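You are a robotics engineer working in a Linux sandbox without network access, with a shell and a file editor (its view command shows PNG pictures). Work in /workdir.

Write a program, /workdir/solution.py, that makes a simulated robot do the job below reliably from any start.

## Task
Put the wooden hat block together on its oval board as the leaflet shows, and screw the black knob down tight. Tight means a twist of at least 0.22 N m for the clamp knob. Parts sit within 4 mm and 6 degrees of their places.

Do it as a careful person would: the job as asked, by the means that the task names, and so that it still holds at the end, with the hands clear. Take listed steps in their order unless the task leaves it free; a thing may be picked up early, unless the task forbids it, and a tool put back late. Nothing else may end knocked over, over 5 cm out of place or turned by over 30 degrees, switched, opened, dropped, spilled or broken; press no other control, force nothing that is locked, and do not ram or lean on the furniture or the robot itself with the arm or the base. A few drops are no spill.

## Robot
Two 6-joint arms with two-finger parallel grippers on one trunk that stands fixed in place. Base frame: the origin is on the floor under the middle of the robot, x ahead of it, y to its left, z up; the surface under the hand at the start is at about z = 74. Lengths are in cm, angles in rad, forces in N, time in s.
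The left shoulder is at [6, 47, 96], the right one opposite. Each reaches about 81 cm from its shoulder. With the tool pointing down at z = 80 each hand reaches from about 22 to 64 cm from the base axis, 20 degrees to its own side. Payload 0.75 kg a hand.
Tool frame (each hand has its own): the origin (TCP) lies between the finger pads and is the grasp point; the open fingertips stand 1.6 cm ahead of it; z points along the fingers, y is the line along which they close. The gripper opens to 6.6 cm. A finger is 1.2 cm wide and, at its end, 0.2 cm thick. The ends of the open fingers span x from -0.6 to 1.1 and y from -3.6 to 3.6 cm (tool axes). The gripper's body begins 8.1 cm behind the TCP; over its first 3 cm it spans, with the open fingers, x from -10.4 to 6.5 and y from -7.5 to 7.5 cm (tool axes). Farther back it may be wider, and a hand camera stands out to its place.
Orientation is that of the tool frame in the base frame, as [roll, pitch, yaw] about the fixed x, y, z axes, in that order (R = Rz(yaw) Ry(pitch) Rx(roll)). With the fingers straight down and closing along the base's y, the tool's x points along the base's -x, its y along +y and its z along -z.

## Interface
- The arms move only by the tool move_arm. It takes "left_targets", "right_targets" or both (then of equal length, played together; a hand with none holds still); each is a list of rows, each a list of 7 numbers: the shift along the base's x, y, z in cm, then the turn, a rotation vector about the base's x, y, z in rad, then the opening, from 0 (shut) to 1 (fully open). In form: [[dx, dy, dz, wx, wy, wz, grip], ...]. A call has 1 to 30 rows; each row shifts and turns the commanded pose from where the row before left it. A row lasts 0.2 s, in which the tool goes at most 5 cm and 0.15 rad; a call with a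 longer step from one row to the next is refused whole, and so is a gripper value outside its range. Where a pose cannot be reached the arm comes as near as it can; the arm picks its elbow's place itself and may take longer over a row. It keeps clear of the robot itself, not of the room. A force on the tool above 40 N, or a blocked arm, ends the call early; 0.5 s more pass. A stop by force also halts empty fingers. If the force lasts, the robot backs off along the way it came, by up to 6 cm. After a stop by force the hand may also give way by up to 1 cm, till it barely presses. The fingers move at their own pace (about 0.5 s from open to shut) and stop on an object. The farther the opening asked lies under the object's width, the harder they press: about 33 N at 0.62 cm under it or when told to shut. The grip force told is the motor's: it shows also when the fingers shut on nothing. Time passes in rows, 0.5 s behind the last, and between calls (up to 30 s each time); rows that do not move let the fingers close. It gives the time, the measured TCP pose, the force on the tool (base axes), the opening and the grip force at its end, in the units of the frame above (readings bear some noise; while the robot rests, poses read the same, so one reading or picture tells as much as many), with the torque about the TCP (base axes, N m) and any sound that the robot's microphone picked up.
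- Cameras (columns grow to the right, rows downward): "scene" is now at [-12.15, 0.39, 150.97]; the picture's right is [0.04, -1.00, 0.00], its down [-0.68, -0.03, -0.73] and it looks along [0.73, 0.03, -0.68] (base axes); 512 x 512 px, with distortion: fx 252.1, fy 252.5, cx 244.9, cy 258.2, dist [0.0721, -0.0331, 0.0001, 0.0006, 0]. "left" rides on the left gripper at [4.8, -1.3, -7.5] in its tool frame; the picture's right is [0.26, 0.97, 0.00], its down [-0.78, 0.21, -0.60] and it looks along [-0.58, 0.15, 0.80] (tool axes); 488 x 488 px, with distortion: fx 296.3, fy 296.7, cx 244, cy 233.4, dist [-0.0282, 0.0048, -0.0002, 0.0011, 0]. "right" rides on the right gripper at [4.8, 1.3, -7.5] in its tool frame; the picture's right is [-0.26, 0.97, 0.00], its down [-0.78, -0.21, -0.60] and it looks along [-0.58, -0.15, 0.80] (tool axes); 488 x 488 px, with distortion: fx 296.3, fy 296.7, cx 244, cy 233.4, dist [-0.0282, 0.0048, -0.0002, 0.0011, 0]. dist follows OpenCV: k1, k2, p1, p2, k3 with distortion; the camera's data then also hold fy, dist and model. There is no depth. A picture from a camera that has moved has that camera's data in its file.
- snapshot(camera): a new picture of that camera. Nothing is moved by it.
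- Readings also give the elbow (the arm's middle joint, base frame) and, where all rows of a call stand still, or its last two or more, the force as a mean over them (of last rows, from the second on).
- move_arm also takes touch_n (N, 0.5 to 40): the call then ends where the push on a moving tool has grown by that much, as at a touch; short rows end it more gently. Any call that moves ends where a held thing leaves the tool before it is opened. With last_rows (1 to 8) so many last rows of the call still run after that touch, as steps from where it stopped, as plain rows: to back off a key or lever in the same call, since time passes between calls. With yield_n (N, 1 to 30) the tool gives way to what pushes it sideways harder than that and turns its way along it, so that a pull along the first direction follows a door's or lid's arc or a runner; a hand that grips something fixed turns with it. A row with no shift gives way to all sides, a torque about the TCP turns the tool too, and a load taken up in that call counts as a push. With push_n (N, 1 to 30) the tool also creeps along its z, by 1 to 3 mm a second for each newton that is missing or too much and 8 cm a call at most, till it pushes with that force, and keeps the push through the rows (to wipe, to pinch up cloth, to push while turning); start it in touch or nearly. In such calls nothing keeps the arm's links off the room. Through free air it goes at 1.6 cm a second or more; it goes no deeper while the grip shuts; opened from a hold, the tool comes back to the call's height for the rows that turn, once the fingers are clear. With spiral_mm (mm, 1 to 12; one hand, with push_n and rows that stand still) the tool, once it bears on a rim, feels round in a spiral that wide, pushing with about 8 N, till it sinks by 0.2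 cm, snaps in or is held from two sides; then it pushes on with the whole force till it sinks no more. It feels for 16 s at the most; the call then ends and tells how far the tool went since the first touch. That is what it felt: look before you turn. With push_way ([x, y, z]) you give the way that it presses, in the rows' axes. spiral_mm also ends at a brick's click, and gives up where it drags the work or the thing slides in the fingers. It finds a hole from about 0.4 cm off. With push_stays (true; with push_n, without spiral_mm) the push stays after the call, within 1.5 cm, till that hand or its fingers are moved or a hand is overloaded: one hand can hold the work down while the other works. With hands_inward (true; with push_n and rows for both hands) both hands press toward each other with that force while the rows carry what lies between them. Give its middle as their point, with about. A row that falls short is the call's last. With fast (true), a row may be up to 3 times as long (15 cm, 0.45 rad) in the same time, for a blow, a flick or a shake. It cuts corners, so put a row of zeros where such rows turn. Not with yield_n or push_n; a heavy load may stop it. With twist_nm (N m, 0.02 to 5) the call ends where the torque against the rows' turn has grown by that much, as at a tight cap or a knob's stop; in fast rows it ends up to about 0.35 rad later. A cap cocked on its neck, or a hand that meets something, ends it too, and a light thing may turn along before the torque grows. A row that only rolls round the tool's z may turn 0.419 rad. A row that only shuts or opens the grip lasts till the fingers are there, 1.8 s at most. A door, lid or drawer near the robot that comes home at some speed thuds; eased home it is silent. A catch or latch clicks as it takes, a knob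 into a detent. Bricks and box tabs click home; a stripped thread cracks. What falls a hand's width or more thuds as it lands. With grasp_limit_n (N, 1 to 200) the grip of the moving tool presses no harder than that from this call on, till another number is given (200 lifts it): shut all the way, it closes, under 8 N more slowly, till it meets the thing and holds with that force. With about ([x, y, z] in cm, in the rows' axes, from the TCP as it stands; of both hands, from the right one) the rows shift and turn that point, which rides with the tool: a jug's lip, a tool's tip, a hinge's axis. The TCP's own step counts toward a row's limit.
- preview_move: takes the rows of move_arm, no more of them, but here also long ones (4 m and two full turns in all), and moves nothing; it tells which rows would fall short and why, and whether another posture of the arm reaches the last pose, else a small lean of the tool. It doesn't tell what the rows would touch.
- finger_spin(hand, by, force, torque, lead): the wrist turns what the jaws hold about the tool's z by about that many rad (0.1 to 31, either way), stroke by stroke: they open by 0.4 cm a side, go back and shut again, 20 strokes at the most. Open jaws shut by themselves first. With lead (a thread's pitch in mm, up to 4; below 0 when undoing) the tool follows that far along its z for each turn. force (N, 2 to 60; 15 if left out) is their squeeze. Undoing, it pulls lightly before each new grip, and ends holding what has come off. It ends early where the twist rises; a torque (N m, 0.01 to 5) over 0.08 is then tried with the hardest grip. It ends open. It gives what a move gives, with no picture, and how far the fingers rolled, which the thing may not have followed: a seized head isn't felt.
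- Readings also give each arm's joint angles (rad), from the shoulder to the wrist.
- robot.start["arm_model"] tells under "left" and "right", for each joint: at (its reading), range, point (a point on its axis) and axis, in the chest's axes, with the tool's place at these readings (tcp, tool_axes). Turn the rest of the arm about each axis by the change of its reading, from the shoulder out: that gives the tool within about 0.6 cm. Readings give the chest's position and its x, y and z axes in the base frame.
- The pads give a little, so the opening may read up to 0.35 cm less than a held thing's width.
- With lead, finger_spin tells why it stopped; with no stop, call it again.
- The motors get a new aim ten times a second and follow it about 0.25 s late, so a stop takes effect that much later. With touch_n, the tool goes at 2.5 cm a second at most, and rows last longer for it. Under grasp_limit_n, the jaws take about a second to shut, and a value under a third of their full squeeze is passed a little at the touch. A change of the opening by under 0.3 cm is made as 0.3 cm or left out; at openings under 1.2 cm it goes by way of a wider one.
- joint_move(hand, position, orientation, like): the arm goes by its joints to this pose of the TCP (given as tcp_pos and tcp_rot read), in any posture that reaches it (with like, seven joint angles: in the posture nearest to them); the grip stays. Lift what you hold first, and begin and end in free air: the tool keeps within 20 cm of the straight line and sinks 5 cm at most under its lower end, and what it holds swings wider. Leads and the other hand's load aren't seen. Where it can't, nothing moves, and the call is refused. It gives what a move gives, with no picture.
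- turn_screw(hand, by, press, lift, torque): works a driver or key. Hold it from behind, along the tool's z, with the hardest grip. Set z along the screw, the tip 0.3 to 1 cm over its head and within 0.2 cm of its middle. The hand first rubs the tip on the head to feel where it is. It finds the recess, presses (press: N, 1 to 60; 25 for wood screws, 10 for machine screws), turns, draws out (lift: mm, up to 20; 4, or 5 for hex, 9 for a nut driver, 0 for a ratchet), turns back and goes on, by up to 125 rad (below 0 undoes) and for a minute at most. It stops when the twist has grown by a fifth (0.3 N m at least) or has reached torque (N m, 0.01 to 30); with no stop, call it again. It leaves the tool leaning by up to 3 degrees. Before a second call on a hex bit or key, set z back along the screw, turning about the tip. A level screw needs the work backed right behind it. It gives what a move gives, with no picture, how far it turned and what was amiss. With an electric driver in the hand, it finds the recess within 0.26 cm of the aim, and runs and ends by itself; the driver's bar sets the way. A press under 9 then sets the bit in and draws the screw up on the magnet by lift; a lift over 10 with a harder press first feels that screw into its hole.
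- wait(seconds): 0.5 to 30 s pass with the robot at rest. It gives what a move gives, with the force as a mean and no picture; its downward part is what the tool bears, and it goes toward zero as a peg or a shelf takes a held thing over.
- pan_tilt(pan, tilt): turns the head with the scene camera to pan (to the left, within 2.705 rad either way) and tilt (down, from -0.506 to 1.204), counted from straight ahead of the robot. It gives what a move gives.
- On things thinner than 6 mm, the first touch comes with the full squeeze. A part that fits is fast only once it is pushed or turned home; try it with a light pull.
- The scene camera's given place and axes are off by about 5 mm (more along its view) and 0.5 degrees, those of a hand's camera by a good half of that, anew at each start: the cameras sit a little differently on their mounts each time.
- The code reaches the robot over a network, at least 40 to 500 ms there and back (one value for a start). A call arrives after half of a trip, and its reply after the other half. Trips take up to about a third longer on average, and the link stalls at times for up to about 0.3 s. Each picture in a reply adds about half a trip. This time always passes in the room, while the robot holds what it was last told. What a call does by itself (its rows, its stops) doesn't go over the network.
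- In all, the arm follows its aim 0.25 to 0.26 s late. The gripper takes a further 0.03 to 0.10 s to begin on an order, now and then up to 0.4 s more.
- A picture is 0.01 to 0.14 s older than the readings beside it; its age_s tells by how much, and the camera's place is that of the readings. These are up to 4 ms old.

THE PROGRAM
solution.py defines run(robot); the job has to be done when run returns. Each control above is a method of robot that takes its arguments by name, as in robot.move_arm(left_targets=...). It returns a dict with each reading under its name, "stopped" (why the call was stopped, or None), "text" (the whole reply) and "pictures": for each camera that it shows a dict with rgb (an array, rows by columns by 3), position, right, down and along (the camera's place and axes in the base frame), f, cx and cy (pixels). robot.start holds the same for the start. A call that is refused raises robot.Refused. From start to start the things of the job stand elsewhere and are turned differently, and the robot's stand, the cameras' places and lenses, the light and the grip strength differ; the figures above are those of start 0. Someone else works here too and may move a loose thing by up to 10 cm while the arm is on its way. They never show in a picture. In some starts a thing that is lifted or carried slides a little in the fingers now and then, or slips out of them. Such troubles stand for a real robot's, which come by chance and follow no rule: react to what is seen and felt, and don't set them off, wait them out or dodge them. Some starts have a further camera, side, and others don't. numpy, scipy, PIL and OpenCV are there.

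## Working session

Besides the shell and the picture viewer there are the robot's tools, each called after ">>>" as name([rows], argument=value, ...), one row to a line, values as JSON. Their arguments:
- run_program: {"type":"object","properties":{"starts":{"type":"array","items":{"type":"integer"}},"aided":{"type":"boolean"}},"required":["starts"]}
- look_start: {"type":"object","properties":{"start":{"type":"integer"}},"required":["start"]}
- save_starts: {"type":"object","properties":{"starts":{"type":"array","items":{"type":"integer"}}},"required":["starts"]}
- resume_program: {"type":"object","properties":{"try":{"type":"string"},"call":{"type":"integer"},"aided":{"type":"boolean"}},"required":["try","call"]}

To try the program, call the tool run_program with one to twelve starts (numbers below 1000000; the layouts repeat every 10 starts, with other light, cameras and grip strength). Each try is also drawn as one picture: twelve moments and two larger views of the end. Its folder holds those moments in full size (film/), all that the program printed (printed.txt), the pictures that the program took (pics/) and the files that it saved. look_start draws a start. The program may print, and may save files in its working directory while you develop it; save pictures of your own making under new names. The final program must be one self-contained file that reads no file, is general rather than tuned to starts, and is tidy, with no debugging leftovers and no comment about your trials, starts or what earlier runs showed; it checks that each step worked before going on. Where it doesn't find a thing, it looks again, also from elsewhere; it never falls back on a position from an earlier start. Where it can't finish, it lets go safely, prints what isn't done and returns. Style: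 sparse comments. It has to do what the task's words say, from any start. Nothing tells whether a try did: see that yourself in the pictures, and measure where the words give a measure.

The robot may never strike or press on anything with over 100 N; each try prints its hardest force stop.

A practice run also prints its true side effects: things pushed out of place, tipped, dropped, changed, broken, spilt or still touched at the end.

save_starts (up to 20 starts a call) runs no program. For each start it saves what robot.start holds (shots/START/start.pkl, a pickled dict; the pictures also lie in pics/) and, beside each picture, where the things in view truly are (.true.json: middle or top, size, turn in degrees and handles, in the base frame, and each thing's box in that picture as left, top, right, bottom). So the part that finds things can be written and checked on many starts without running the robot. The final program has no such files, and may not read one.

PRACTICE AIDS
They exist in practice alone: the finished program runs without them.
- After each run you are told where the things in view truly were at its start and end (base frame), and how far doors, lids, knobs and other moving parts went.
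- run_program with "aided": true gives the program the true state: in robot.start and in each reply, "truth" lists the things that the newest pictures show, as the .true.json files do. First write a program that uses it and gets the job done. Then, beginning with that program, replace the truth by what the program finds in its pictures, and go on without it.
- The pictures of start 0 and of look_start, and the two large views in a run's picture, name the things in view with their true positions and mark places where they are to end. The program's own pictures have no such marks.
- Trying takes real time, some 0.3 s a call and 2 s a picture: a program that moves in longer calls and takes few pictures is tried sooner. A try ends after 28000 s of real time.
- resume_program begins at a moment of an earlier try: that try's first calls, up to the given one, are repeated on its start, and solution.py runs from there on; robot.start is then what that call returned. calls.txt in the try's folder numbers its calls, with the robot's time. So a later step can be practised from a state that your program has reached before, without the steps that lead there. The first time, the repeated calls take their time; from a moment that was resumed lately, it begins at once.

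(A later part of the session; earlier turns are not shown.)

```bash
cd /workdir/dev; cat src/3_motion.py
```

```text
# ---------------------------------------------------------------- room to move

class Terrain:
    """Height map of what stands on the table, grown sideways by every margin up to 7 cm."""

    CELL, CORNER, SIZE = 0.25, np.array([-5.0, -100.0]), np.array([460, 800])

    def __init__(self, things):
        top = np.full(self.SIZE, TABLE, np.float32)
        for shape, T in things:
            for planes, V, _, _ in shape.solids:
                cells = self.cells(apply(T, V))
                (i0, j0), (i1, j1) = cells.min(0), cells.max(0) + 1
                xy = np.stack(np.mgrid[i0:i1, j0:j1], -1) * self.CELL + self.CORNER
                n = planes[:, :3] @ T[:3, :3].T
                room = n @ T[:3, 3] - planes[:, 3] - xy @ n[:, :2].T
                z = (room[..., n[:, 2] > 0.2] / n[n[:, 2] > 0.2, 2]).min(-1)
                steep = (n[:, 2] > 1e-3) & (n[:, 2] <= 0.2)
                z = np.minimum(z, ((room[..., steep] + 0.05) / n[steep, 2]).min(-1, initial=np.inf))
                within = np.all(room - z[..., None] * n[:, 2] > -0.08, -1)
                top[i0:i1, j0:j1] = np.maximum(top[i0:i1, j0:j1], np.where(within, z, TABLE))
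        top[:self.cells(DECK)[0]] = DECK[2]
        for shoulder in SHOULDERS.values():
            cv2.circle(top, tuple(map(int, self.cells(shoulder)[::-1])), int(8 / self.CELL), 98.0, -1)
        grown = [top]
        for k in range(28):
            grown.append(cv2.dilate(grown[-1], cv2.getStructuringElement((cv2.MORPH_RECT, cv2.MORPH_CROSS)[k % 2], (3, 3))))
        self.grown = np.array(grown)

    def cells(self, P):
        return np.clip(np.round((P[..., :2] - self.CORNER) / self.CELL).astype(int), 0, self.SIZE - 1)

    def height(self, P, margin=0.0):
        cells = self.cells(P)
        k = np.minimum(np.round(np.divide(margin, self.CELL)).astype(int), len(self.grown) - 1)
        return self.grown[k, cells[..., 0], cells[..., 1]]

    def sunk(self, P):
        """The share of a thing's lower points that lie within something else."""
        P = P[P[:, 2] < P[:, 2].min() + 1]
        return np.mean(self.height(P) > P[:, 2] + 0.6)

    def shortfall(self, P, margins, wider=0.0):
        """By how much each set of points has to rise to keep its margins."""
        return (self.height(P, margins + wider) + margins - P[..., 2]).max(-1)

    def bear(self, shape, R, xy):
        """The poses that a shape tips into when it is laid down so turned, with its core over these spots."""
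        P, R = np.float32(shape.skin[::len(shape.skin) // 60 + 1] - shape.core), np.float32(R)
        for step in (*np.geomspace(0.25, 0.03, 9), 0):
            W = P @ R.swapaxes(1, 2)
            depth = self.height(0.93 * W[..., :2] + xy[:, None]) - W[..., 2]
            load = np.exp((depth - depth.max(1, keepdims=True)) / 0.25)
            lever = np.einsum("nm,nmk->nk", load / load.sum(1, keepdims=True), W)
            torque = np.cross(lever, UP)
            R = np.float32(Rotation.from_rotvec(step * torque / norm(torque).clip(2)[:, None]).as_matrix()) @ R
        return frame(R, np.c_[xy, depth.max(1)] - R @ shape.core)


def hand_points(opening):
    """Points of the fingers and the hand in the tool frame, each with the margin that it has to keep."""
    rings, points = np.array(FINGER)[::-1], []
    for z in np.r_[1.6:-4:-0.7, -4.6:-8.2:-1.1]:
        x0, x1, thickness = (np.interp(z, rings[:, 0], rings[:, k]) for k in (1, 2, 3))
        inner = (1.6 - z) * 0.097
        xy = grid((x0, inner), (x1, thickness), 0.9)
        xy = xy[np.isin(xy[:, 0], (x0, x1)) | np.isin(xy[:, 1], (inner, thickness))] + (0, opening / 2)
        points += [level(level(xy * (1, s), z), 0.15 + 0.06 * (1.6 - z)) for s in (1, -1)]
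    for lo, hi in (((-2.7, -7.5, -11), (3.2, 7.5, -8.1)), ((-10.4, -2.5, -14), (-4, 2.5, -8.1)),
                   ((3.5, -3, -11), (6.5, 3, -7.2))):
        points.append(level(grid(lo, hi, 2.2), 1.25))
    points.append(level([(0, 0, -14), (0, 0, -17), (0, 0, -20), (0, 0, -22)], 4.5))
    points = np.vstack(points)
    return points[:, :3], points[:, 3]


def headroom(terrain, hand, T, opening, wider=0.0):
    """By how much the hand and forearm at these poses have to rise to be clear."""
    points, margins = hand_points(opening)
    pan, pitch, elbow = backward(hand, T)[:, :3].T
    forearm = (about(2, pan) @ about(1, pitch + elbow))[:, None, :, 2]
    wrist = apply(T, -UP[None] * WRIST)
    P = np.concatenate([apply(T, points), wrist - forearm * np.array([5, 10, 15, 20])[:, None]], 1)
    return terrain.shortfall(P, np.r_[margins, [4.0] * 4], wider)


def sweeps(start, goal):
    """Ways from one tool pose to another that keep a load level: either way round, straight or bowed."""
    change, line = goal[:3, :3] @ start[:3, :3].T, goal[:3, 3] - start[:3, 3]
    yaw = np.arctan2(change[1, 0] - change[0, 1], change[0, 0] + change[1, 1])
    tilt = Rotation.from_matrix(about(2, -yaw) @ change).as_rotvec()
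    for turn in (yaw, yaw - np.copysign(2 * np.pi, yaw)):
        for bow in (0, 7, -7, 14, -14, 24, -24):
            t = np.linspace(0, 1, int(max(norm(line) + 2 * abs(bow), 15 * (abs(turn) + norm(tilt))) / 1.5) + 3)[:, None]
            R = about(2, turn * t[:, 0]) @ Rotation.from_rotvec(t * tilt).as_matrix() @ start[:3, :3]
            yield frame(R, start[:3, 3] + t * line + bow * np.sin(np.pi * t) * unit(np.cross(line, UP)))


def strides(T):
    """The length of each step along poses, with turns counted at 22 cm a rad."""
    turn = Rotation.from_matrix(T[1:, :3, :3] @ T[:-1, :3, :3].swapaxes(1, 2)).magnitude()
    return np.maximum(norm(np.diff(T[:, :3, 3], axis=0)), 22 * turn) + 1e-6


class Arm:
    """Drives one arm. Its aim is in joint readings; the command leads the aim by friction and a learnt lag."""

    FRICTION = np.array([0.003, 0.013, 0.004, 0.003, 0.004, 0.003])
    SAG = np.array([0, -0.015, -0.012, 0, 0.004, 0])
    BACK_OFF = np.array([0.022, 0.07, 0.042, 0.04, 0.049, 0.042])
    APPROACH = np.array([0.5, 1, 1, 0.78, 0.58, 0.42, 0.3, 0.21, 0.14, 0.08, 0.035, 0, 0])[:, None]

    def __init__(self, job, hand):
        self.job, self.hand, self.load, self.span, self.in_step, self.halted = job, hand, None, 0, False, False
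        self.opening, self.lag, self.sense = OPEN, self.SAG, np.zeros(6)
        self.command = frame(DOWN, np.add(job.robot.start[hand + "_tcp_pos"], 0.3 * UP))
        self.aim = backward(hand, self.command)

    @property
    def q(self):
        return self.job.belief.joints[self.hand]

    @property
    def width(self):
        return self.job.reply[self.hand + "_grip_width"]

    @property
    def holds(self):
        return self.width > self.span - 1.0

    def pose(self, q=None):
        return self.job.belief.posed(self.hand, self.q if q is None else q).pose(self.hand)

    def solve(self, T):
        return self.job.belief.solve(self.hand, T)

    def learn(self, share):
        self.lag = np.clip(self.lag + share * (self.aim - self.q), -0.06, 0.06)

    def play(self, path, halting=False, **options):
        """Runs through joint readings, a row each. Gives the reason if the robot stopped early."""
        calls, effort = [[]], 0
        for q in path:
            # Hoisting a load far out reads as a large force, unless it is done in short calls.
            hoisting = self.load and q[1] > 0.7 and q[1] - self.aim[1] < -0.004 and kind_of(self.load) in HEAVY
            self.sense = np.clip(self.sense + (q - self.aim) / 0.003, -1, 1)
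            goal = forward(self.hand, q + self.lag + self.FRICTION * self.sense)[0]
            step = gap(goal, self.command)
            n = int(np.ceil(max(norm(step[:3]) / (0.8 if self.halted else 4.8), norm(step[3:]) / 0.145, 1)))
            for _ in range(n):
                effort += 1 if halting or hoisting else 0
                if len(calls[-1]) == 30 or effort > 2:
                    calls, effort = calls + [[]], min(effort, 1)
                calls[-1].append([*map(float, step / n), float(np.clip(self.opening / OPEN, 0, 1))])
            self.command, self.aim, self.halted = goal, q, False
        for rows in calls:
            reply = self.job.call("move_arm", **{self.hand + "_targets": rows}, **options)
            stop = reply["stopped"] or ("a row fell short" if "short by" in reply["text"] else None)
            if stop:
                self.resync()
            if self.load and not self.holds:
                raise Trouble(f"the {title(self.load)} left the fingers")
            if stop:
                return stop

    def resync(self):
        """After a stop the robot's command is its measured pose."""
        self.aim, self.sense, self.command = self.q, np.zeros(6), forward(self.hand, self.q)[0]
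        self.in_step, self.halted = False, True

    def restate(self):
        """Sets the robot's command exactly to the one reckoned here."""
        with contextlib.suppress(self.job.robot.Refused):
            self.job.call("joint_move", hand=self.hand, position=self.command[:3, 3].tolist(),
                          orientation=Rotation.from_matrix(self.command[:3, :3]).as_euler("xyz").tolist(),
                          like=self.job.reply[self.hand + "_joint angles"])
        self.in_step = True

    def paced(self, T, speed):
        """Joint readings along poses at so many cm a row, easing in and out, and slower at full stretch."""
        q = self.solve(T)
        along = np.r_[0, np.cumsum(strides(T) * (1 + speed * ramp(q[1:, 2] - CRANK, 0.6, 0.4)))]
        rows = int(np.ceil(along[-1] / speed)) + 1
        weights = np.minimum(np.minimum(np.arange(rows) + 1, rows - np.arange(rows)), 2)
        at = np.cumsum(weights) / weights.sum() * along[-1]
        return list(np.stack([np.interp(at, along, joint) for joint in q.T], 1))

    def line(self, start, goal):
        step = gap(goal, start)
        return np.array([nudge(start, step * t) for t in np.linspace(0, 1, 12)])

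    def glide(self, goals, speed=1.0, **options):
        """Goes straight to a pose, or through several."""
        poses, path = [self.pose(self.aim), *np.reshape(goals, (-1, 4, 4))], []
        if not np.isfinite(strain(self.solve(np.array(poses[1:])), 0)).all():
            raise Trouble(f"the {self.hand} arm does not reach")
        for start, goal in zip(poses, poses[1:]):
            path += self.paced(self.line(start, goal), speed) + [self.solve(goal)]
        return self.play(path, **options)

    def wrist(self, T):
        return T[..., :3, 3] - T[..., :3, 2] * WRIST - SHOULDERS[self.hand] - self.job.belief.offsets[self.hand][6:9]

    def drawn_in(self, T, reach=57.8):
        """Poses shifted toward the shoulder till the wrist is within this reach."""
        wrist = self.wrist(T)
        excess = (norm(wrist[..., :2]) - np.sqrt(np.maximum(reach ** 2 - wrist[..., 2] ** 2, 1))).clip(0)
        return shifted(T, -unit(wrist * (1, 1, 0)) * excess[..., None])

    def rise(self, height, speed=1.5):
        """Goes up by this much, and makes up for the weight of a load."""
        self.aim = self.q
        goal = self.drawn_in(shifted(self.pose(), height * UP), max(59.3, norm(self.wrist(self.pose()))))
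        for _ in range(4):
            if not self.glide(goal, speed):
                if goal[2, 3] - self.pose()[2, 3] < 0.7:
                    break
                self.learn(0.8)

    def need(self, terrain, poses):
        """By how much each pose on a way has to rise for the hand and its load to pass."""
        need = headroom(terrain, self.hand, poses, max(self.width, self.opening), 1.25) + 1.3
        if self.load:
            skin = apply(poses @ self.job.belief.local[self.load], SHAPES[kind_of(self.load)].skin)
            need = np.maximum(need, terrain.shortfall(skin, np.zeros(skin.shape[1]), 1.75) + 2.0)
        return need

    def way_to(self, goal):
        """The lowest clear way to a pose, apart from its first and last climb; a load climbs only where it must."""
        job, start, best = self.job, self.pose(self.aim), (np.inf, None)
        terrain = job.terrain(self.load)
        by_joints = np.array([self.pose(q) for q in np.linspace(self.aim, self.solve(goal), 40)])
        for poses in [*sweeps(start, goal), by_joints]:
            if self.load:
                poses[:, 2, 3] = min(start[2, 3], goal[2, 3])
            poses = self.drawn_in(poses)
            along = np.r_[0, np.cumsum(strides(poses))]
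            for _ in range(3):
                lift = (self.need(terrain, poses) - 1.2 * (np.abs(along[:, None] - along) - 2).clip(0)).max(1).clip(0)
                lifted = shifted(poses, lift[:, None] * UP)
                poses = self.drawn_in(lifted)
                if np.abs(poses - lifted).max() < 0.3:
                    break
            q = self.solve(poses)
            if np.isfinite(strain(q, 0)[1:]).all() and np.abs(np.diff(q, axis=0)).max() < 0.45:
                cost = strides(np.array([start, *poses, goal])).sum()
                if self.load:
                    carried = poses @ job.belief.local[self.load]
                    risk = (0.15 * (carried[:, 2, 3] - TABLE) + 20 * (1 - carried[:, 2, 2])
                            + 3 * ~job.on_table(carried[:, :2, 3], 3))
                    cost += risk[1:] @ strides(poses)
                if cost < best[0]:
                    best = cost, poses
        if best[1] is None:
            raise Trouble(f"the {self.hand} arm has no clear way")
        return best[1]

    def travel(self, goal):
        for pace in (1, 0.7, 0.5, 0.4):
            start, poses, path = self.pose(self.aim), self.way_to(goal), []
            if norm(poses[0, :3, 3] - start[:3, 3]) > 0.2:
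                path += self.paced(self.line(start, poses[0]), 2.0 * pace)
            path += self.paced(poses, (3.6 if not self.load else 1.8 if kind_of(self.load) in HEAVY else 2.6) * pace)
            if norm(poses[-1, :3, 3] - goal[:3, 3]) > 0.2:
                path += [path[-1]] + self.paced(self.line(poses[-1], goal), 1.8 * pace)
            if not self.play(path + [self.solve(goal)], halting=pace < 1):
                return
        raise Trouble(f"the {self.hand} arm is held up on its way")

    def settle(self, goal, tolerance, tries=3):
        """Comes to a pose from just above, so that every joint's friction acts as in the descent to follow."""
        q = self.solve(goal)
        if not np.isfinite(strain(q, 0)):
            raise Trouble(f"the {self.hand} arm does not reach")
        way = np.where(self.solve(shifted(goal, -UP)) - q > -0.002, 1, -1)
        way[1] = 1
        for _ in range(tries):
            if self.play(q - way * self.BACK_OFF * self.APPROACH):
                continue
            miss = gap(goal, self.pose())
            if norm(miss[:2]) + 6 * abs(miss[5]) < tolerance and abs(miss[2]) < 0.3 and norm(miss[3:5]) < 0.02:
                break
            self.learn(0.8)

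    def feel_about(self):
        """Lets the robot feel for a hole under the load; a touch ends it, so that the command is known again."""
        if not self.play([self.aim] * 2, push_n=6, spiral_mm=6, push_way=[0, 0, -1]):
            self.resync()
            self.glide(shifted(self.pose(), -2.5 * UP), 0.3, touch_n=1)

    def grip(self, opening):
        self.opening = opening
        self.play([self.aim] * 3)


# ---------------------------------------------------------------- ways to hold the parts

def pinches(kind):
    """Where a part can be pinched: point, closing direction, width and cost, in its own frame."""
    across = (0, 1, 0)
    if kind in BRIMS:
        brim = BRIMS[kind]
        a, b = np.mean([brim["outer"], brim["inner"]], 0)
        return [((*(oval(a, b, brim["middle"] + t)[0] - brim["origin"]), 1.05),
                 unit(level(oval(b, a, brim["middle"] + t), 0)[0]), 4.7, 9 * t * t)
                for t in np.linspace(-0.5, 0.5, 11) * brim["spans"][0] / 0.88]
    if kind == "side":
        return [((x, 0.12 + 0.02 * x * x, 6.1), across, 5.15 - 0.045 * x * x, 0.3 * x * x) for x in (-2, -1, 0, 1, 2)]
    if kind == "end":
        return [((-0.3, 0, 7.3), across, 4.8, 1.0)] + [((-0.05, y, z), (1, 0, 0), 5.25, 0.4 * y * y + 1.5 * (z - 6.3))
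                                                       for y in (0, -1.2, 1.2) for z in (6.3, 7.1)]
    if kind == "centre":
        return [((x, 0, 7.2), across, 4.8, 0.3 * x * x) for x in (-1.5, 0, 1.5)]
    if kind == "bar":
        return [((x, 0, 1.2), across, 4.7, 0.3 * x * x) for x in (-1.5, 0, 1.5)]
    return [((0, 0, 1.05), (np.cos(t), np.sin(t), 0), 3.6, 0) for t in np.arange(6) * np.pi / 6]


def fetching_pinches(kind):
    """Pinches good only for fetching a part: askew at the end of the arm's reach, or round its middle where it lies."""
    if kind not in ("end", "centre"):
        return []
    far, lying = range(35, 66, 5), range(50, 131, 10)
    return [((x, y, z) + along * np.cross(UP, axis), about(2, skew) @ axis, width / np.cos(skew), 4 + 30 * skew ** 2, leans)
            for (x, y, top), axis, width, _ in pinches(kind)[:2 if kind == "end" else 3]
            for along, z, leans in ((-1.2, top, far), (1.2, top, far), (0, 4.2, lying))
            for skew in (-0.33, -0.17, 0, 0.17, 0.33)]


def grasps_of(kind):
    """Tool poses in a part's frame, leaning about the closing direction; widths; costs; which may seat it."""
    poses, widths, costs, square = [], [], [], []
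    plain = [(*pinch, range(0, 66, 5)) for pinch in pinches(kind)]
    for n, (point, axis, width, cost, leans) in enumerate(plain + fetching_pinches(kind)):
        for y in np.multiply.outer((1, -1), axis):
            R = np.c_[np.cross(UP, y), y, -UP] @ about(1, np.radians(np.union1d(np.negative(leans), leans)))
            unseen = np.sum((SHAPES[kind].core - point)[:2] * R[:, :2, 0], 1).clip(0)
            poses += list(frame(R, point - R @ PINCH))
            widths += [width] * len(R)
            costs += list(cost + 0.2 * unseen)
            square += [n < len(plain)] * len(R)
    return np.array(poses), np.array(widths), np.array(costs), np.array(square)


GRASPS = {kind: grasps_of(kind) for kind in SEATS}

# How far above its place a part comes free, and from how high it may be let go.
ENTRY = dict(long=1.6, short=2.2, side=2.2, end=9.2, centre=11.7, bar=3.3, knob=1.65)
LET_GO = dict(long=0, short=0, side=0, end=2.8, centre=2.8, bar=0.5, knob=0)


def pointings(leans, azimuths=np.arange(24) * np.pi / 12):
    """Tool orientations with a level closing direction, leaning about it by these angles."""
    azimuth, lean = np.reshape(np.meshgrid(azimuths, leans), (2, -1))
    return about(2, azimuth) @ DOWN @ about(1, lean)


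# Upper edges by which a lying part can be rolled, each with the direction from it along the part's top.
RIMS = dict(side=[((0, y, 0), UP) for y in (-2.54, 2.68)],
            centre=[((3.8 * x, y, 4.2), (-x, 0, 0)) for x in (1, -1) for y in (2.4, -2.4)])
# A fingertip's way from such an edge, back and down, a row each: it presses, flicks the part up, and leaves it.
FLICK = np.array([(-0.6, 0.9), (1.9, 1.25), (4.2, 2.2), (5.6, 2.7), (8.1, 2.2)])


def rate(belief, terrain, hand, T, openings, lift, let_go=0.0):
    """The cost of each tool pose and of the way up from it; the hand may stay higher by let_go to be clear."""
    cost = np.where((T[:, 2, 2] < -0.3) & (np.abs(T[:, 2, 1]) < 0.65), strain(belief.solve(hand, T)), np.inf)
    cost = np.maximum(cost, strain(belief.solve(hand, shifted(T, lift * UP)), 0.7))
    openings, above = np.broadcast_to(np.round(np.minimum(openings, OPEN), 1), len(T)), np.zeros(len(T))
    for opening in np.unique(openings[np.isfinite(cost)]):
        k = np.isfinite(cost) & (openings == opening)
        need = np.array([headroom(terrain, hand, T[k], opening, wider) for wider in (0, 0.25, 0.75)])
        above[k] = need[0].clip(0)
        cost[k] += np.where(need[0] > let_go, np.inf, np.array([1.5, 0.7]) @ (need[1:] > above[k] + 0.1))
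    lean = np.arccos(np.clip(-T[:, 2, 2], -1, 1))
    return cost + 2 * lean ** 2 + 3 * T[:, 2, 1] ** 2 + 0.8 * (-T[:, 2, 0]).clip(0) + 0.6 * above ** 2
```

```bash
cd /workdir/dev; cat src/dbg.py | cut -c1-220; cat logv.py | cut -c1-200; cat mock.py | cut -c1-200 | head -60
```

```text
import pickle as _pk, os as _os, time as _tm, traceback as _tb, functools as _ft, sys as _sys
np.set_printoptions(precision=3, suppress=True, linewidth=200)
_NAMES={'block board':'board','long brim piece':'long','short brim piece':'short','crown side piece':'side','crown end piece':'end','centre block':'centre','dark crease bar':'bar','clamp knob':'knob'}
_S=dict(n=0,log=[],job=None,truth=None,t0=_tm.time(),t=0)
def _slim(r):
    r=dict(r)
    if r.get('pictures'): r['pictures']={c:{**p,'rgb':cv2.imencode('.jpg',np.asarray(p['rgb'],np.uint8),[1,98,cv2.IMWRITE_JPEG_SAMPLING_FACTOR,cv2.IMWRITE_JPEG_SAMPLING_FACTOR_444])[1]} for c,p in r['pictures'].items()}
    return r
class _Rec:
    def __init__(s,r): s._r=r; s.start=r.start; s.Refused=r.Refused; _S['log'].append(('start',{},dict(r.start)))
    def __getattr__(s,n):
        if n.startswith('_'): raise AttributeError(n)
        def f(**k):
            _S['n']+=1
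            try: r=getattr(s._r,n)(**k)
            except s.Refused as e:
                _S['log'].append((n,k,str(e))); _p('REFUSED',n,e); raise
            _S['log'].append((n,k,_slim(r))); _S['t']=r.get('time_s',_S['t'])
            if r.get('truth'): _S['truth']=r['truth']
            extra=[l[:200] for l in r['text'].split('\n') if l.strip() and not l.startswith(('left_','right_','chest','head','time')) and 'joints allow' not in l and n!='snapshot']
            extra=[l for l in extra if not l.startswith(('stops so far','stopped in'))]
            if r.get('stopped') or extra: _p('NOTE',n,(r.get('stopped') or '')[:100],extra[:4])
            return r
        return f
_LOG=open('log.txt','w') if __name__!='core' else None
def _p(*a): print('%4d %6.1f'%(_S['n'],_S['t']),*a,file=_LOG,flush=True)
def _P(*a): _p(*a); print(_S['n'],*a)
def _f(m): return '(%.2f %.2f %.2f | %.1f %.1f %.1f)'%(*m[:3],*np.degrees(m[3:]))
def _xy(T): return '(%.1f %.1f %.1f %.0f)'%(*T[:3,3],np.degrees(np.arctan2(T[1,0],T[0,0])))
def _wrap(cls,name,after=None,before=None):
    if not hasattr(cls,name): return
    old=getattr(cls,name)
    def new(s,*a,**k):
        if before: before(s,*a,**k)
        r=old(s,*a,**k)
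        if after: after(s,r,*a,**k)
        return r
    setattr(cls,name,new)
def _keep(job,shot,tag):
    _S.setdefault('views',[]).append((_S['n'],tag,shot.camera,copy.copy(job.belief).__dict__|dict(P=job.belief.P.astype(np.float32),slot=dict(job.belief.slot),local=dict(job.belief.local),carrier=dict(job.belief.carrier)
_fit=fit
def fit(belief,shot,names,widest=10.0):
    r=_fit(belief,shot,names,widest); _S['shares']=r[1]; return r
def _sh(): return ' '.join('%s:%.2f/%d'%(n.replace(' ',''),*v) for n,v in _S.get('shares',{}).items())
_wrap(Job,'observe',lambda s,r,shot,names,*a:(_keep(s,shot,'observe'),_p('  observe',shot.camera[:5],_sh(),'AMISS %s'%r[1] if r[1] else '')))
_wrap(Job,'look',lambda s,r,c:_S.update(shot=r))
_wrap(Job,'inspect',lambda s,r,shot,name:(_keep(s,shot,'inspect'),_p('  inspect',name,_xy(s.belief.pose(name)))))
def _survey(s,r,*a):
    _keep(s,_S['shot'],'survey'); _p('survey',' '.join(n.replace(' ','')+_xy(s.belief.pose(n)) for n in bodies(s.belief) if n not in s.seated and s.belief.carrier[n] is None),'LOST %s'%s.lost() if s.lost() else '')
_wrap(Job,'survey',_survey)
_wrap(Job,'calibrate',lambda s,r,h:_p('calibrated',h,s.belief.offsets[h][:9],'sd',np.sqrt(np.diag(s.belief.P))[s.belief.slot[h]][:9],'mount',_f(gap(s.belief.local[h+' camera'],s.mounts[h]))))
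def _appr(s,r,name,k,aside):
    r=r[0]; G=GRASPS[kind_of(name)][0][r[2]]
    _p('PICK',name,k,'aside' if aside else '','%.2f'%r[0],r[1],'at',apply(G,PINCH).round(1),'lean %.0f'%np.degrees(np.arcsin(G[2,0])),_xy(s.belief.pose(name)),'' if r[3] is None else 'stop '+_xy(r[3]))
_wrap(Job,'approach',_appr)
def _tmiss(s,name,k):
    tr=_S['truth'] or []; P=lambda t:frame(about(2,np.radians(t['yaw'])),[*t['centre'][:2],t['foot_top_z'][0]])
    b=[t for t in tr if t['name']=='block board']; ps=[t for t in tr if _NAMES.get(t['name'])==kind_of(name)]
    if not b or not ps: return 'T?'
    B=frame(P(b[0])[:3,:3],[*b[0]['centre'][:2],74.2])
    if (B[:3,0]@s.belief.pose('board')[:3,0])<0: B=B@frame(about(2,np.pi))
    ms=[(gap(inv(B@seats_of(kind_of(name))[k])@P(t),np.eye(4)),t) for t in ps]; m,t=min(ms,key=lambda m:norm(m[0][:3]))
    if kind_of(name) in('centre','bar'): m[5]=(m[5]+np.pi/2)%np.pi-np.pi/2
    return 'T(%.2f %.2f %.2f | tilt %s yaw %.0f)'%(*m[:3],t.get('tilt'),np.degrees(m[5]))
_wrap(Job,'gauge',lambda s,r,shot,name,k,*a:(_keep(s,shot,'gauge'),_p('GAUGE',name,r,_f(s.miss(name,k)) if name in s.belief.local else '',_tmiss(s,name,k),_sh())))
_wrap(Job,'gather',lambda s,r,shot,*a:_keep(s,shot,'gather'))
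_wrap(Job,'audit',lambda s,r,*a:_p('AUDIT',a,s.faults,' '.join(n.replace(' ','')+_f(s.miss(n,j)) for n,j in s.seated.items())))
_wrap(Job,'hunt',None,lambda s,n:_P('HUNT',n))
_wrap(Job,'spread',None,lambda s,d:_P('SPREAD',d))
_wrap(Job,'push_down',None,lambda s,n:_P('PUSH',n))
_wrap(Job,'find_board',lambda s,r,shot:_p('FOUND BOARD',_xy(s.belief.pose('board'))))
_wrap(Job,'stroke',lambda s,r:_p('STROKE',r[0],len(r[1]),'lean %.0f'%np.degrees(np.arccos(-r[1][0,2,2]))))
_wrap(Job,'knob_height',lambda s,r,h:_p('KNOB est %.2f'%r,_tr('knob'),_tr('bar'),_f(s.miss(KNOB,0))))
_wrap(Job,'turn',lambda s,r,arm,*a:_p('TURN',r[0],np.round(r[1],2),'w',arm.width,s.reply[arm.hand+'_grasp_force'],_f(gap(arm.pose(),arm.pose(arm.aim)))))
_Trouble_init=Trouble.__init__
def _ti(s,*a):
    _Trouble_init(s,*a); j=_S.get('job')
    _p('TROUBLE',a,[f.name for f in _tb.extract_stack() if f.name not in('new','_ti')][-7:],[(arm.load,_xy(j.belief.pose(arm.load)),arm.width) for arm in j.arms.values() if arm.load] if j else '')
Trouble.__init__=_ti
def _watch(s,r,arm):
    n=arm.load; k=min((0,1),key=lambda k:norm(s.miss(n,k)))
    _p('  held',n,'w %.2f'%arm.width,'in hand',_f(gap(s.belief.local[n],_S.get('held',s.belief.local[n]))),'slack',_f(s.belief.offsets[arm.hand][9:]),r,'miss',_f(s.miss(n,k)) if norm(s.miss(n,k)[:2])<5 else '')
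_wrap(Job,'watch',_watch,lambda s,arm:_S.update(held=s.belief.local[arm.load].copy()))
_wrap(Arm,'settle',lambda s,r,goal,*a:_p('  settle',_S['n']-_S['n0'],_f(gap(s.pose(),goal)),'lag',(s.lag*1000).round()),lambda s,*a:_S.update(n0=_S['n']))
_wrap(Arm,'glide',lambda s,r,goal,*a,**k:_p('  glide',_f(gap(s.pose(),np.reshape(goal,(-1,4,4))[-1])),'F',s.job.reply[s.hand+'_force']))
_wrap(Arm,'rise',lambda s,r,*a:_p('  rise',_f(gap(s.pose(),s.pose(s.aim))),'lag',(s.lag*1000).round()))
_wrap(Arm,'grip',lambda s,r,o,**k:_p('  grip %.2f -> %.2f'%(o,s.width),s.job.reply[s.hand+'_grasp_force']))
def _pack(v):
    if isinstance(v,Shot): return {'__shot__':{**v.__dict__,'image':cv2.imencode('.jpg',(v.image*.8+.5).clip(0,255).astype(np.uint8),[1,97,cv2.IMWRITE_JPEG_SAMPLING_FACTOR,cv2.IMWRITE_JPEG_SAMPLING_FACTOR_444])[1]}}
    if type(v) is dict: return {k:_pack(x) for k,x in v.items()}
    if type(v) in (list,tuple): return type(v)(_pack(x) for x in v)
    return v
def _unpack(v):
    if type(v) is dict and '__shot__' in v:
        s=Shot.__new__(Shot); s.__dict__.update(v['__shot__']); s.image=cv2.imdecode(s.image,1).astype(np.float32)/np.float32(.8); return s
    if type(v) is dict: return {k:_unpack(x) for k,x in v.items()}
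    if type(v) in (list,tuple): return type(v)(_unpack(x) for x in v)
    return v
def _dump(s,file,**more):
    d={**s.__dict__,'robot':None,'reply':{k:v for k,v in s.reply.items() if k!='pictures'},'belief':s.belief.__dict__,
       'arms':{h:{k:v for k,v in a.__dict__.items() if k!='job'} for h,a in s.arms.items()},**more}
    d['lenses']={h:copy.copy(x) for h,x in s.lenses.items()}
    for x in d['lenses'].values(): x.image=x.image[:8,:8]
    try: _pk.dump(_pack(d),open(file%_S['n'],'wb'))
    except Exception as e: _p('NO CHECKPOINT',e)
def _core(s,name):
    if name not in s.belief.local: return ''
    T=s.belief.pose(name); P=apply(T,SHAPES[kind_of(name)].A)
    return 'core %s tilt %.0f yaw %.0f'%(((P.min(0)+P.max(0))/2).round(1),np.degrees(np.arccos(np.clip(T[2,2],-1,1))),np.degrees(np.arctan2(T[1,0],T[0,0])))
def _trs(s,name):
    ts=[t for t in (_S['truth'] or []) if _NAMES.get(t['name'])==kind_of(name)]
    return ' '.join('T%s tilt %s yaw %s'%(t['centre'],t.get('tilt'),t['yaw']) for t in ts)
_wrap(Job,'spot',lambda s,r,shot,name,at:(_keep(s,shot,'spot'),_p('SPOT',name,r,_core(s,name),_trs(s,name))),lambda s,shot,name,at:_dump(s,'sp_%d.pkl',args=(shot,name,at),truth=_S['truth']))
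def _checkpoint(s,*a):
    _S['job']=s; _dump(s,'cp_%d.pkl'); _p('CHECKPOINT',a,'real %.0f'%(_tm.time()-_S['t0']))
_wrap(Job,'advance',None,_checkpoint)
def _restore(robot,blob,n):
    job=Job.__new__(Job); job.__dict__.update(_unpack(_pk.loads(blob))); job.robot=robot
    b=Belief(); b.__dict__.update(job.belief); job.belief=b
    for h,d in list(job.arms.items()):
        a=Arm.__new__(Arm); a.sense=np.zeros(6); a.halted=False; a.__dict__.update(d); a.job=job; job.arms[h]=a
    for s in (job.scene,job.scene_before): s is None or s.__dict__.setdefault('gain',job.gains['scene'])
    job.__dict__.setdefault('suspects',[]); _S['n']=_S['base']=n; _S['job']=job; return job
def _tr(word):
    return [(t['foot_top_z'][0],t['yaw']) for t in (_S['truth'] or []) if word in t['name']]
_main=run
def run(robot):
    try: _main(_Rec(robot))
    except Exception: print(''.join(l for l in _tb.format_exc().splitlines(True) if 'in new' not in l and 'r=old' not in l and '^^' not in l)[-900:])
    finally:
        _P('END t %.0f'%_S['t'],'real %.0f cpu %.0f'%(_tm.time()-_S['t0'],_tm.process_time()))
        _pk.dump(dict(log=_S['log'],views=_S.get('views',[]),base=_S.get('base',0)),open('log.pkl','wb'))
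import sys; sys.path.insert(0,'/workdir/dev')
from dtools import *
def load(run):
    d=glob.glob('/workdir/runs/'+(run if '_' in str(run) else '%03d_*'%int(run)))[0]
    return pickle.load(open(d+'/log.pkl','rb'))
def belief_of(v):
    b=Belief(); b.__dict__.update(copy.deepcopy(v[3])); b.P=b.P.astype(float); return b
def unpack(p): return p if np.ndim(p['rgb'])==3 else {**p,'rgb':cv2.imdecode(p['rgb'],1)}
def shot_of(L,v,base=0):
    cam=v[2].split()[0]
    for i in range(min(v[0]-base,len(L['log'])-1),-1,-1):
        r=L['log'][i][2]
        if isinstance(r,dict) and cam in (r.get('pictures') or {}): return Shot(unpack(r['pictures'][cam]),cam,dict(v[4]))
def tile(ims,cols,path):
    h=max(i.shape[0] for i in ims); w=max(i.shape[1] for i in ims)
    out=np.zeros((h*((len(ims)+cols-1)//cols),w*cols,3),np.uint8)
    for k,i in enumerate(ims): out[k//cols*h:k//cols*h+i.shape[0],k%cols*w:k%cols*w+i.shape[1]]=i
    cv2.imwrite(path,out[...,::-1])
if __name__=='__main__':
    L=load(sys.argv[1]); want=[int(a) for a in sys.argv[2].split(',')]; scale=float(sys.argv[3]) if len(sys.argv)>3 else 1.3
    base=L.get('base',0); ims=[]
    for n in want:
        vs=[v for v in L['views'] if v[0]<=n]; v=vs[-1]
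        im=overlay(belief_of(v),shot_of(L,v,base),scale=scale); cv2.putText(im,'%d %s'%(v[0],v[1]),(5,20),0,.6,(255,255,0),2); ims.append(im)
    tile(ims,min(len(ims),3 if len(ims)>4 else 2),'/tmp/v.png')
def job_at(run,n,pre='cp_'):
    d='/workdir/runs/'+run; cps=sorted(int(f.split(pre)[1][:-4]) for f in glob.glob(d+'/'+pre+'*.pkl')); c=max(x for x in cps if x<=n)
    job=Job.__new__(Job); job.__dict__.update(unshot(pickle.load(open(f'{d}/{pre}{c}.pkl','rb'))))
    b=Belief(); b.__dict__.update(job.belief); job.belief=b
    for s in (job.scene,job.scene_before,*getattr(job,'args',())[:1]): s is None or s.__dict__.setdefault('gain',job.gains.get(s.camera.split()[0],np.ones(3)))
    for h,dd in list(job.arms.items()):
        a=Arm.__new__(Arm); a.__dict__.update(dd); a.job=job; job.arms[h]=a
    return job

def unshot(v):
    if type(v) is dict and '__shot__' in v:
        s=Shot.__new__(Shot); s.__dict__.update(v['__shot__']); s.image=s.image.astype(np.float32) if s.image.ndim==3 else cv2.imdecode(s.image,1).astype(np.float32)/np.float32(.8); return s
    if type(v) is dict: return {k:unshot(x) for k,x in v.items()}
    if type(v) in (list,tuple): return type(v)(unshot(x) for x in v)
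    return v
import sys; sys.path.insert(0,'/workdir/dev')
from plansim import *
import core, traceback
def mock(job):
    job.rows=0; job.looks=0; job.out=[]
    def call(control,**k):
        for h,arm in job.arms.items():
            if h+'_targets' in k:
                job.rows+=len(k[h+'_targets'])+2.5; job.belief.joints[h]=arm.aim.copy()
                w=arm.opening if arm.opening>0 else job.want
                job.reply[h+'_grip_width']=w
        job.reply.update(stopped=None,text=''); return job.reply
    job.reply=dict(job.reply); job.call=call
    def look(c): job.looks+=1; return 1
    job.look=look; job.observe=lambda shot,names,*a:(set(names),set()); job.inspect=lambda *a:None
    job.watch=lambda arm:(look(0),1)[1]; job.survey=lambda *a:(look(0),job.park()); job.calibrate=job.calibrated.add
    def gauge(shot,name,k,*a):
        job.belief.put(name,job.seat_pose(kind_of(name),k),SEATED,'board'); return True
    job.gauge=gauge
    P=job.pick
    def pick(name,plan,above):
        job.want=GRASPS[kind_of(name)][1][plan.grasp]-.1
        if plan.stop is not None: job.out.append('%s(%.0f %.0f)>(%.0f %.0f)'%(name,*job.belief.pose(name)[:2,3],*plan.stop[:2,3]))
        return P(name,plan,above)
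    job.pick=pick
    def turn(arm,path,rows):
        arm.play(path[1:]); job.out.append('%s/%d'%(arm.hand[0],len(path))) if not getattr(job,'t0',0) else 0; job.t0=1; return len(path),[.5]
    job.turn=turn
    def ti(s,*a):
        job.out.append('!%s %s'%(a[0],[f.name for f in traceback.extract_stack()][-5:-1]))
    Trouble.__init__=ti
def perturb(job,a):
    rng=np.random.default_rng(int(a))
    for n in PARTS:
        for _ in range(20):
            T=job.belief.pose(n); T=shifted(frame(about(2,rng.normal(0,.4))@T[:3,:3],T[:3,3]),np.r_[rng.uniform(-5,5,2),0])
            sk=apply(T,SHAPES[kind_of(n)].skin)
            if job.terrain(n).shortfall(sk*(1,1,0)+TABLE*UP,np.zeros(len(sk)),1)<.1 and job.on_table(sk[:,:2],1).all() and min(norm(T[:2,3]-s[:2]) for s in SHOULDERS.values())<74:
                job.belief.put(n,T,RESTING); break
if __name__=='__main__':
  core.print=lambda *a:None
  for a in sys.argv[1:]:
    start=int(a)%10; job=world(start); mock(job); t=time.time()
    if int(a)>=100: perturb(job,a)
    job.clear_view(); job.work()
    print(a,'robot %.0fs'%(job.rows*.2),'looks',job.looks,'cpu %.0fs'%(time.time()-t),'OK' if job.twist else 'FAIL',list(dict.fromkeys(job.out)),flush=True)
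```

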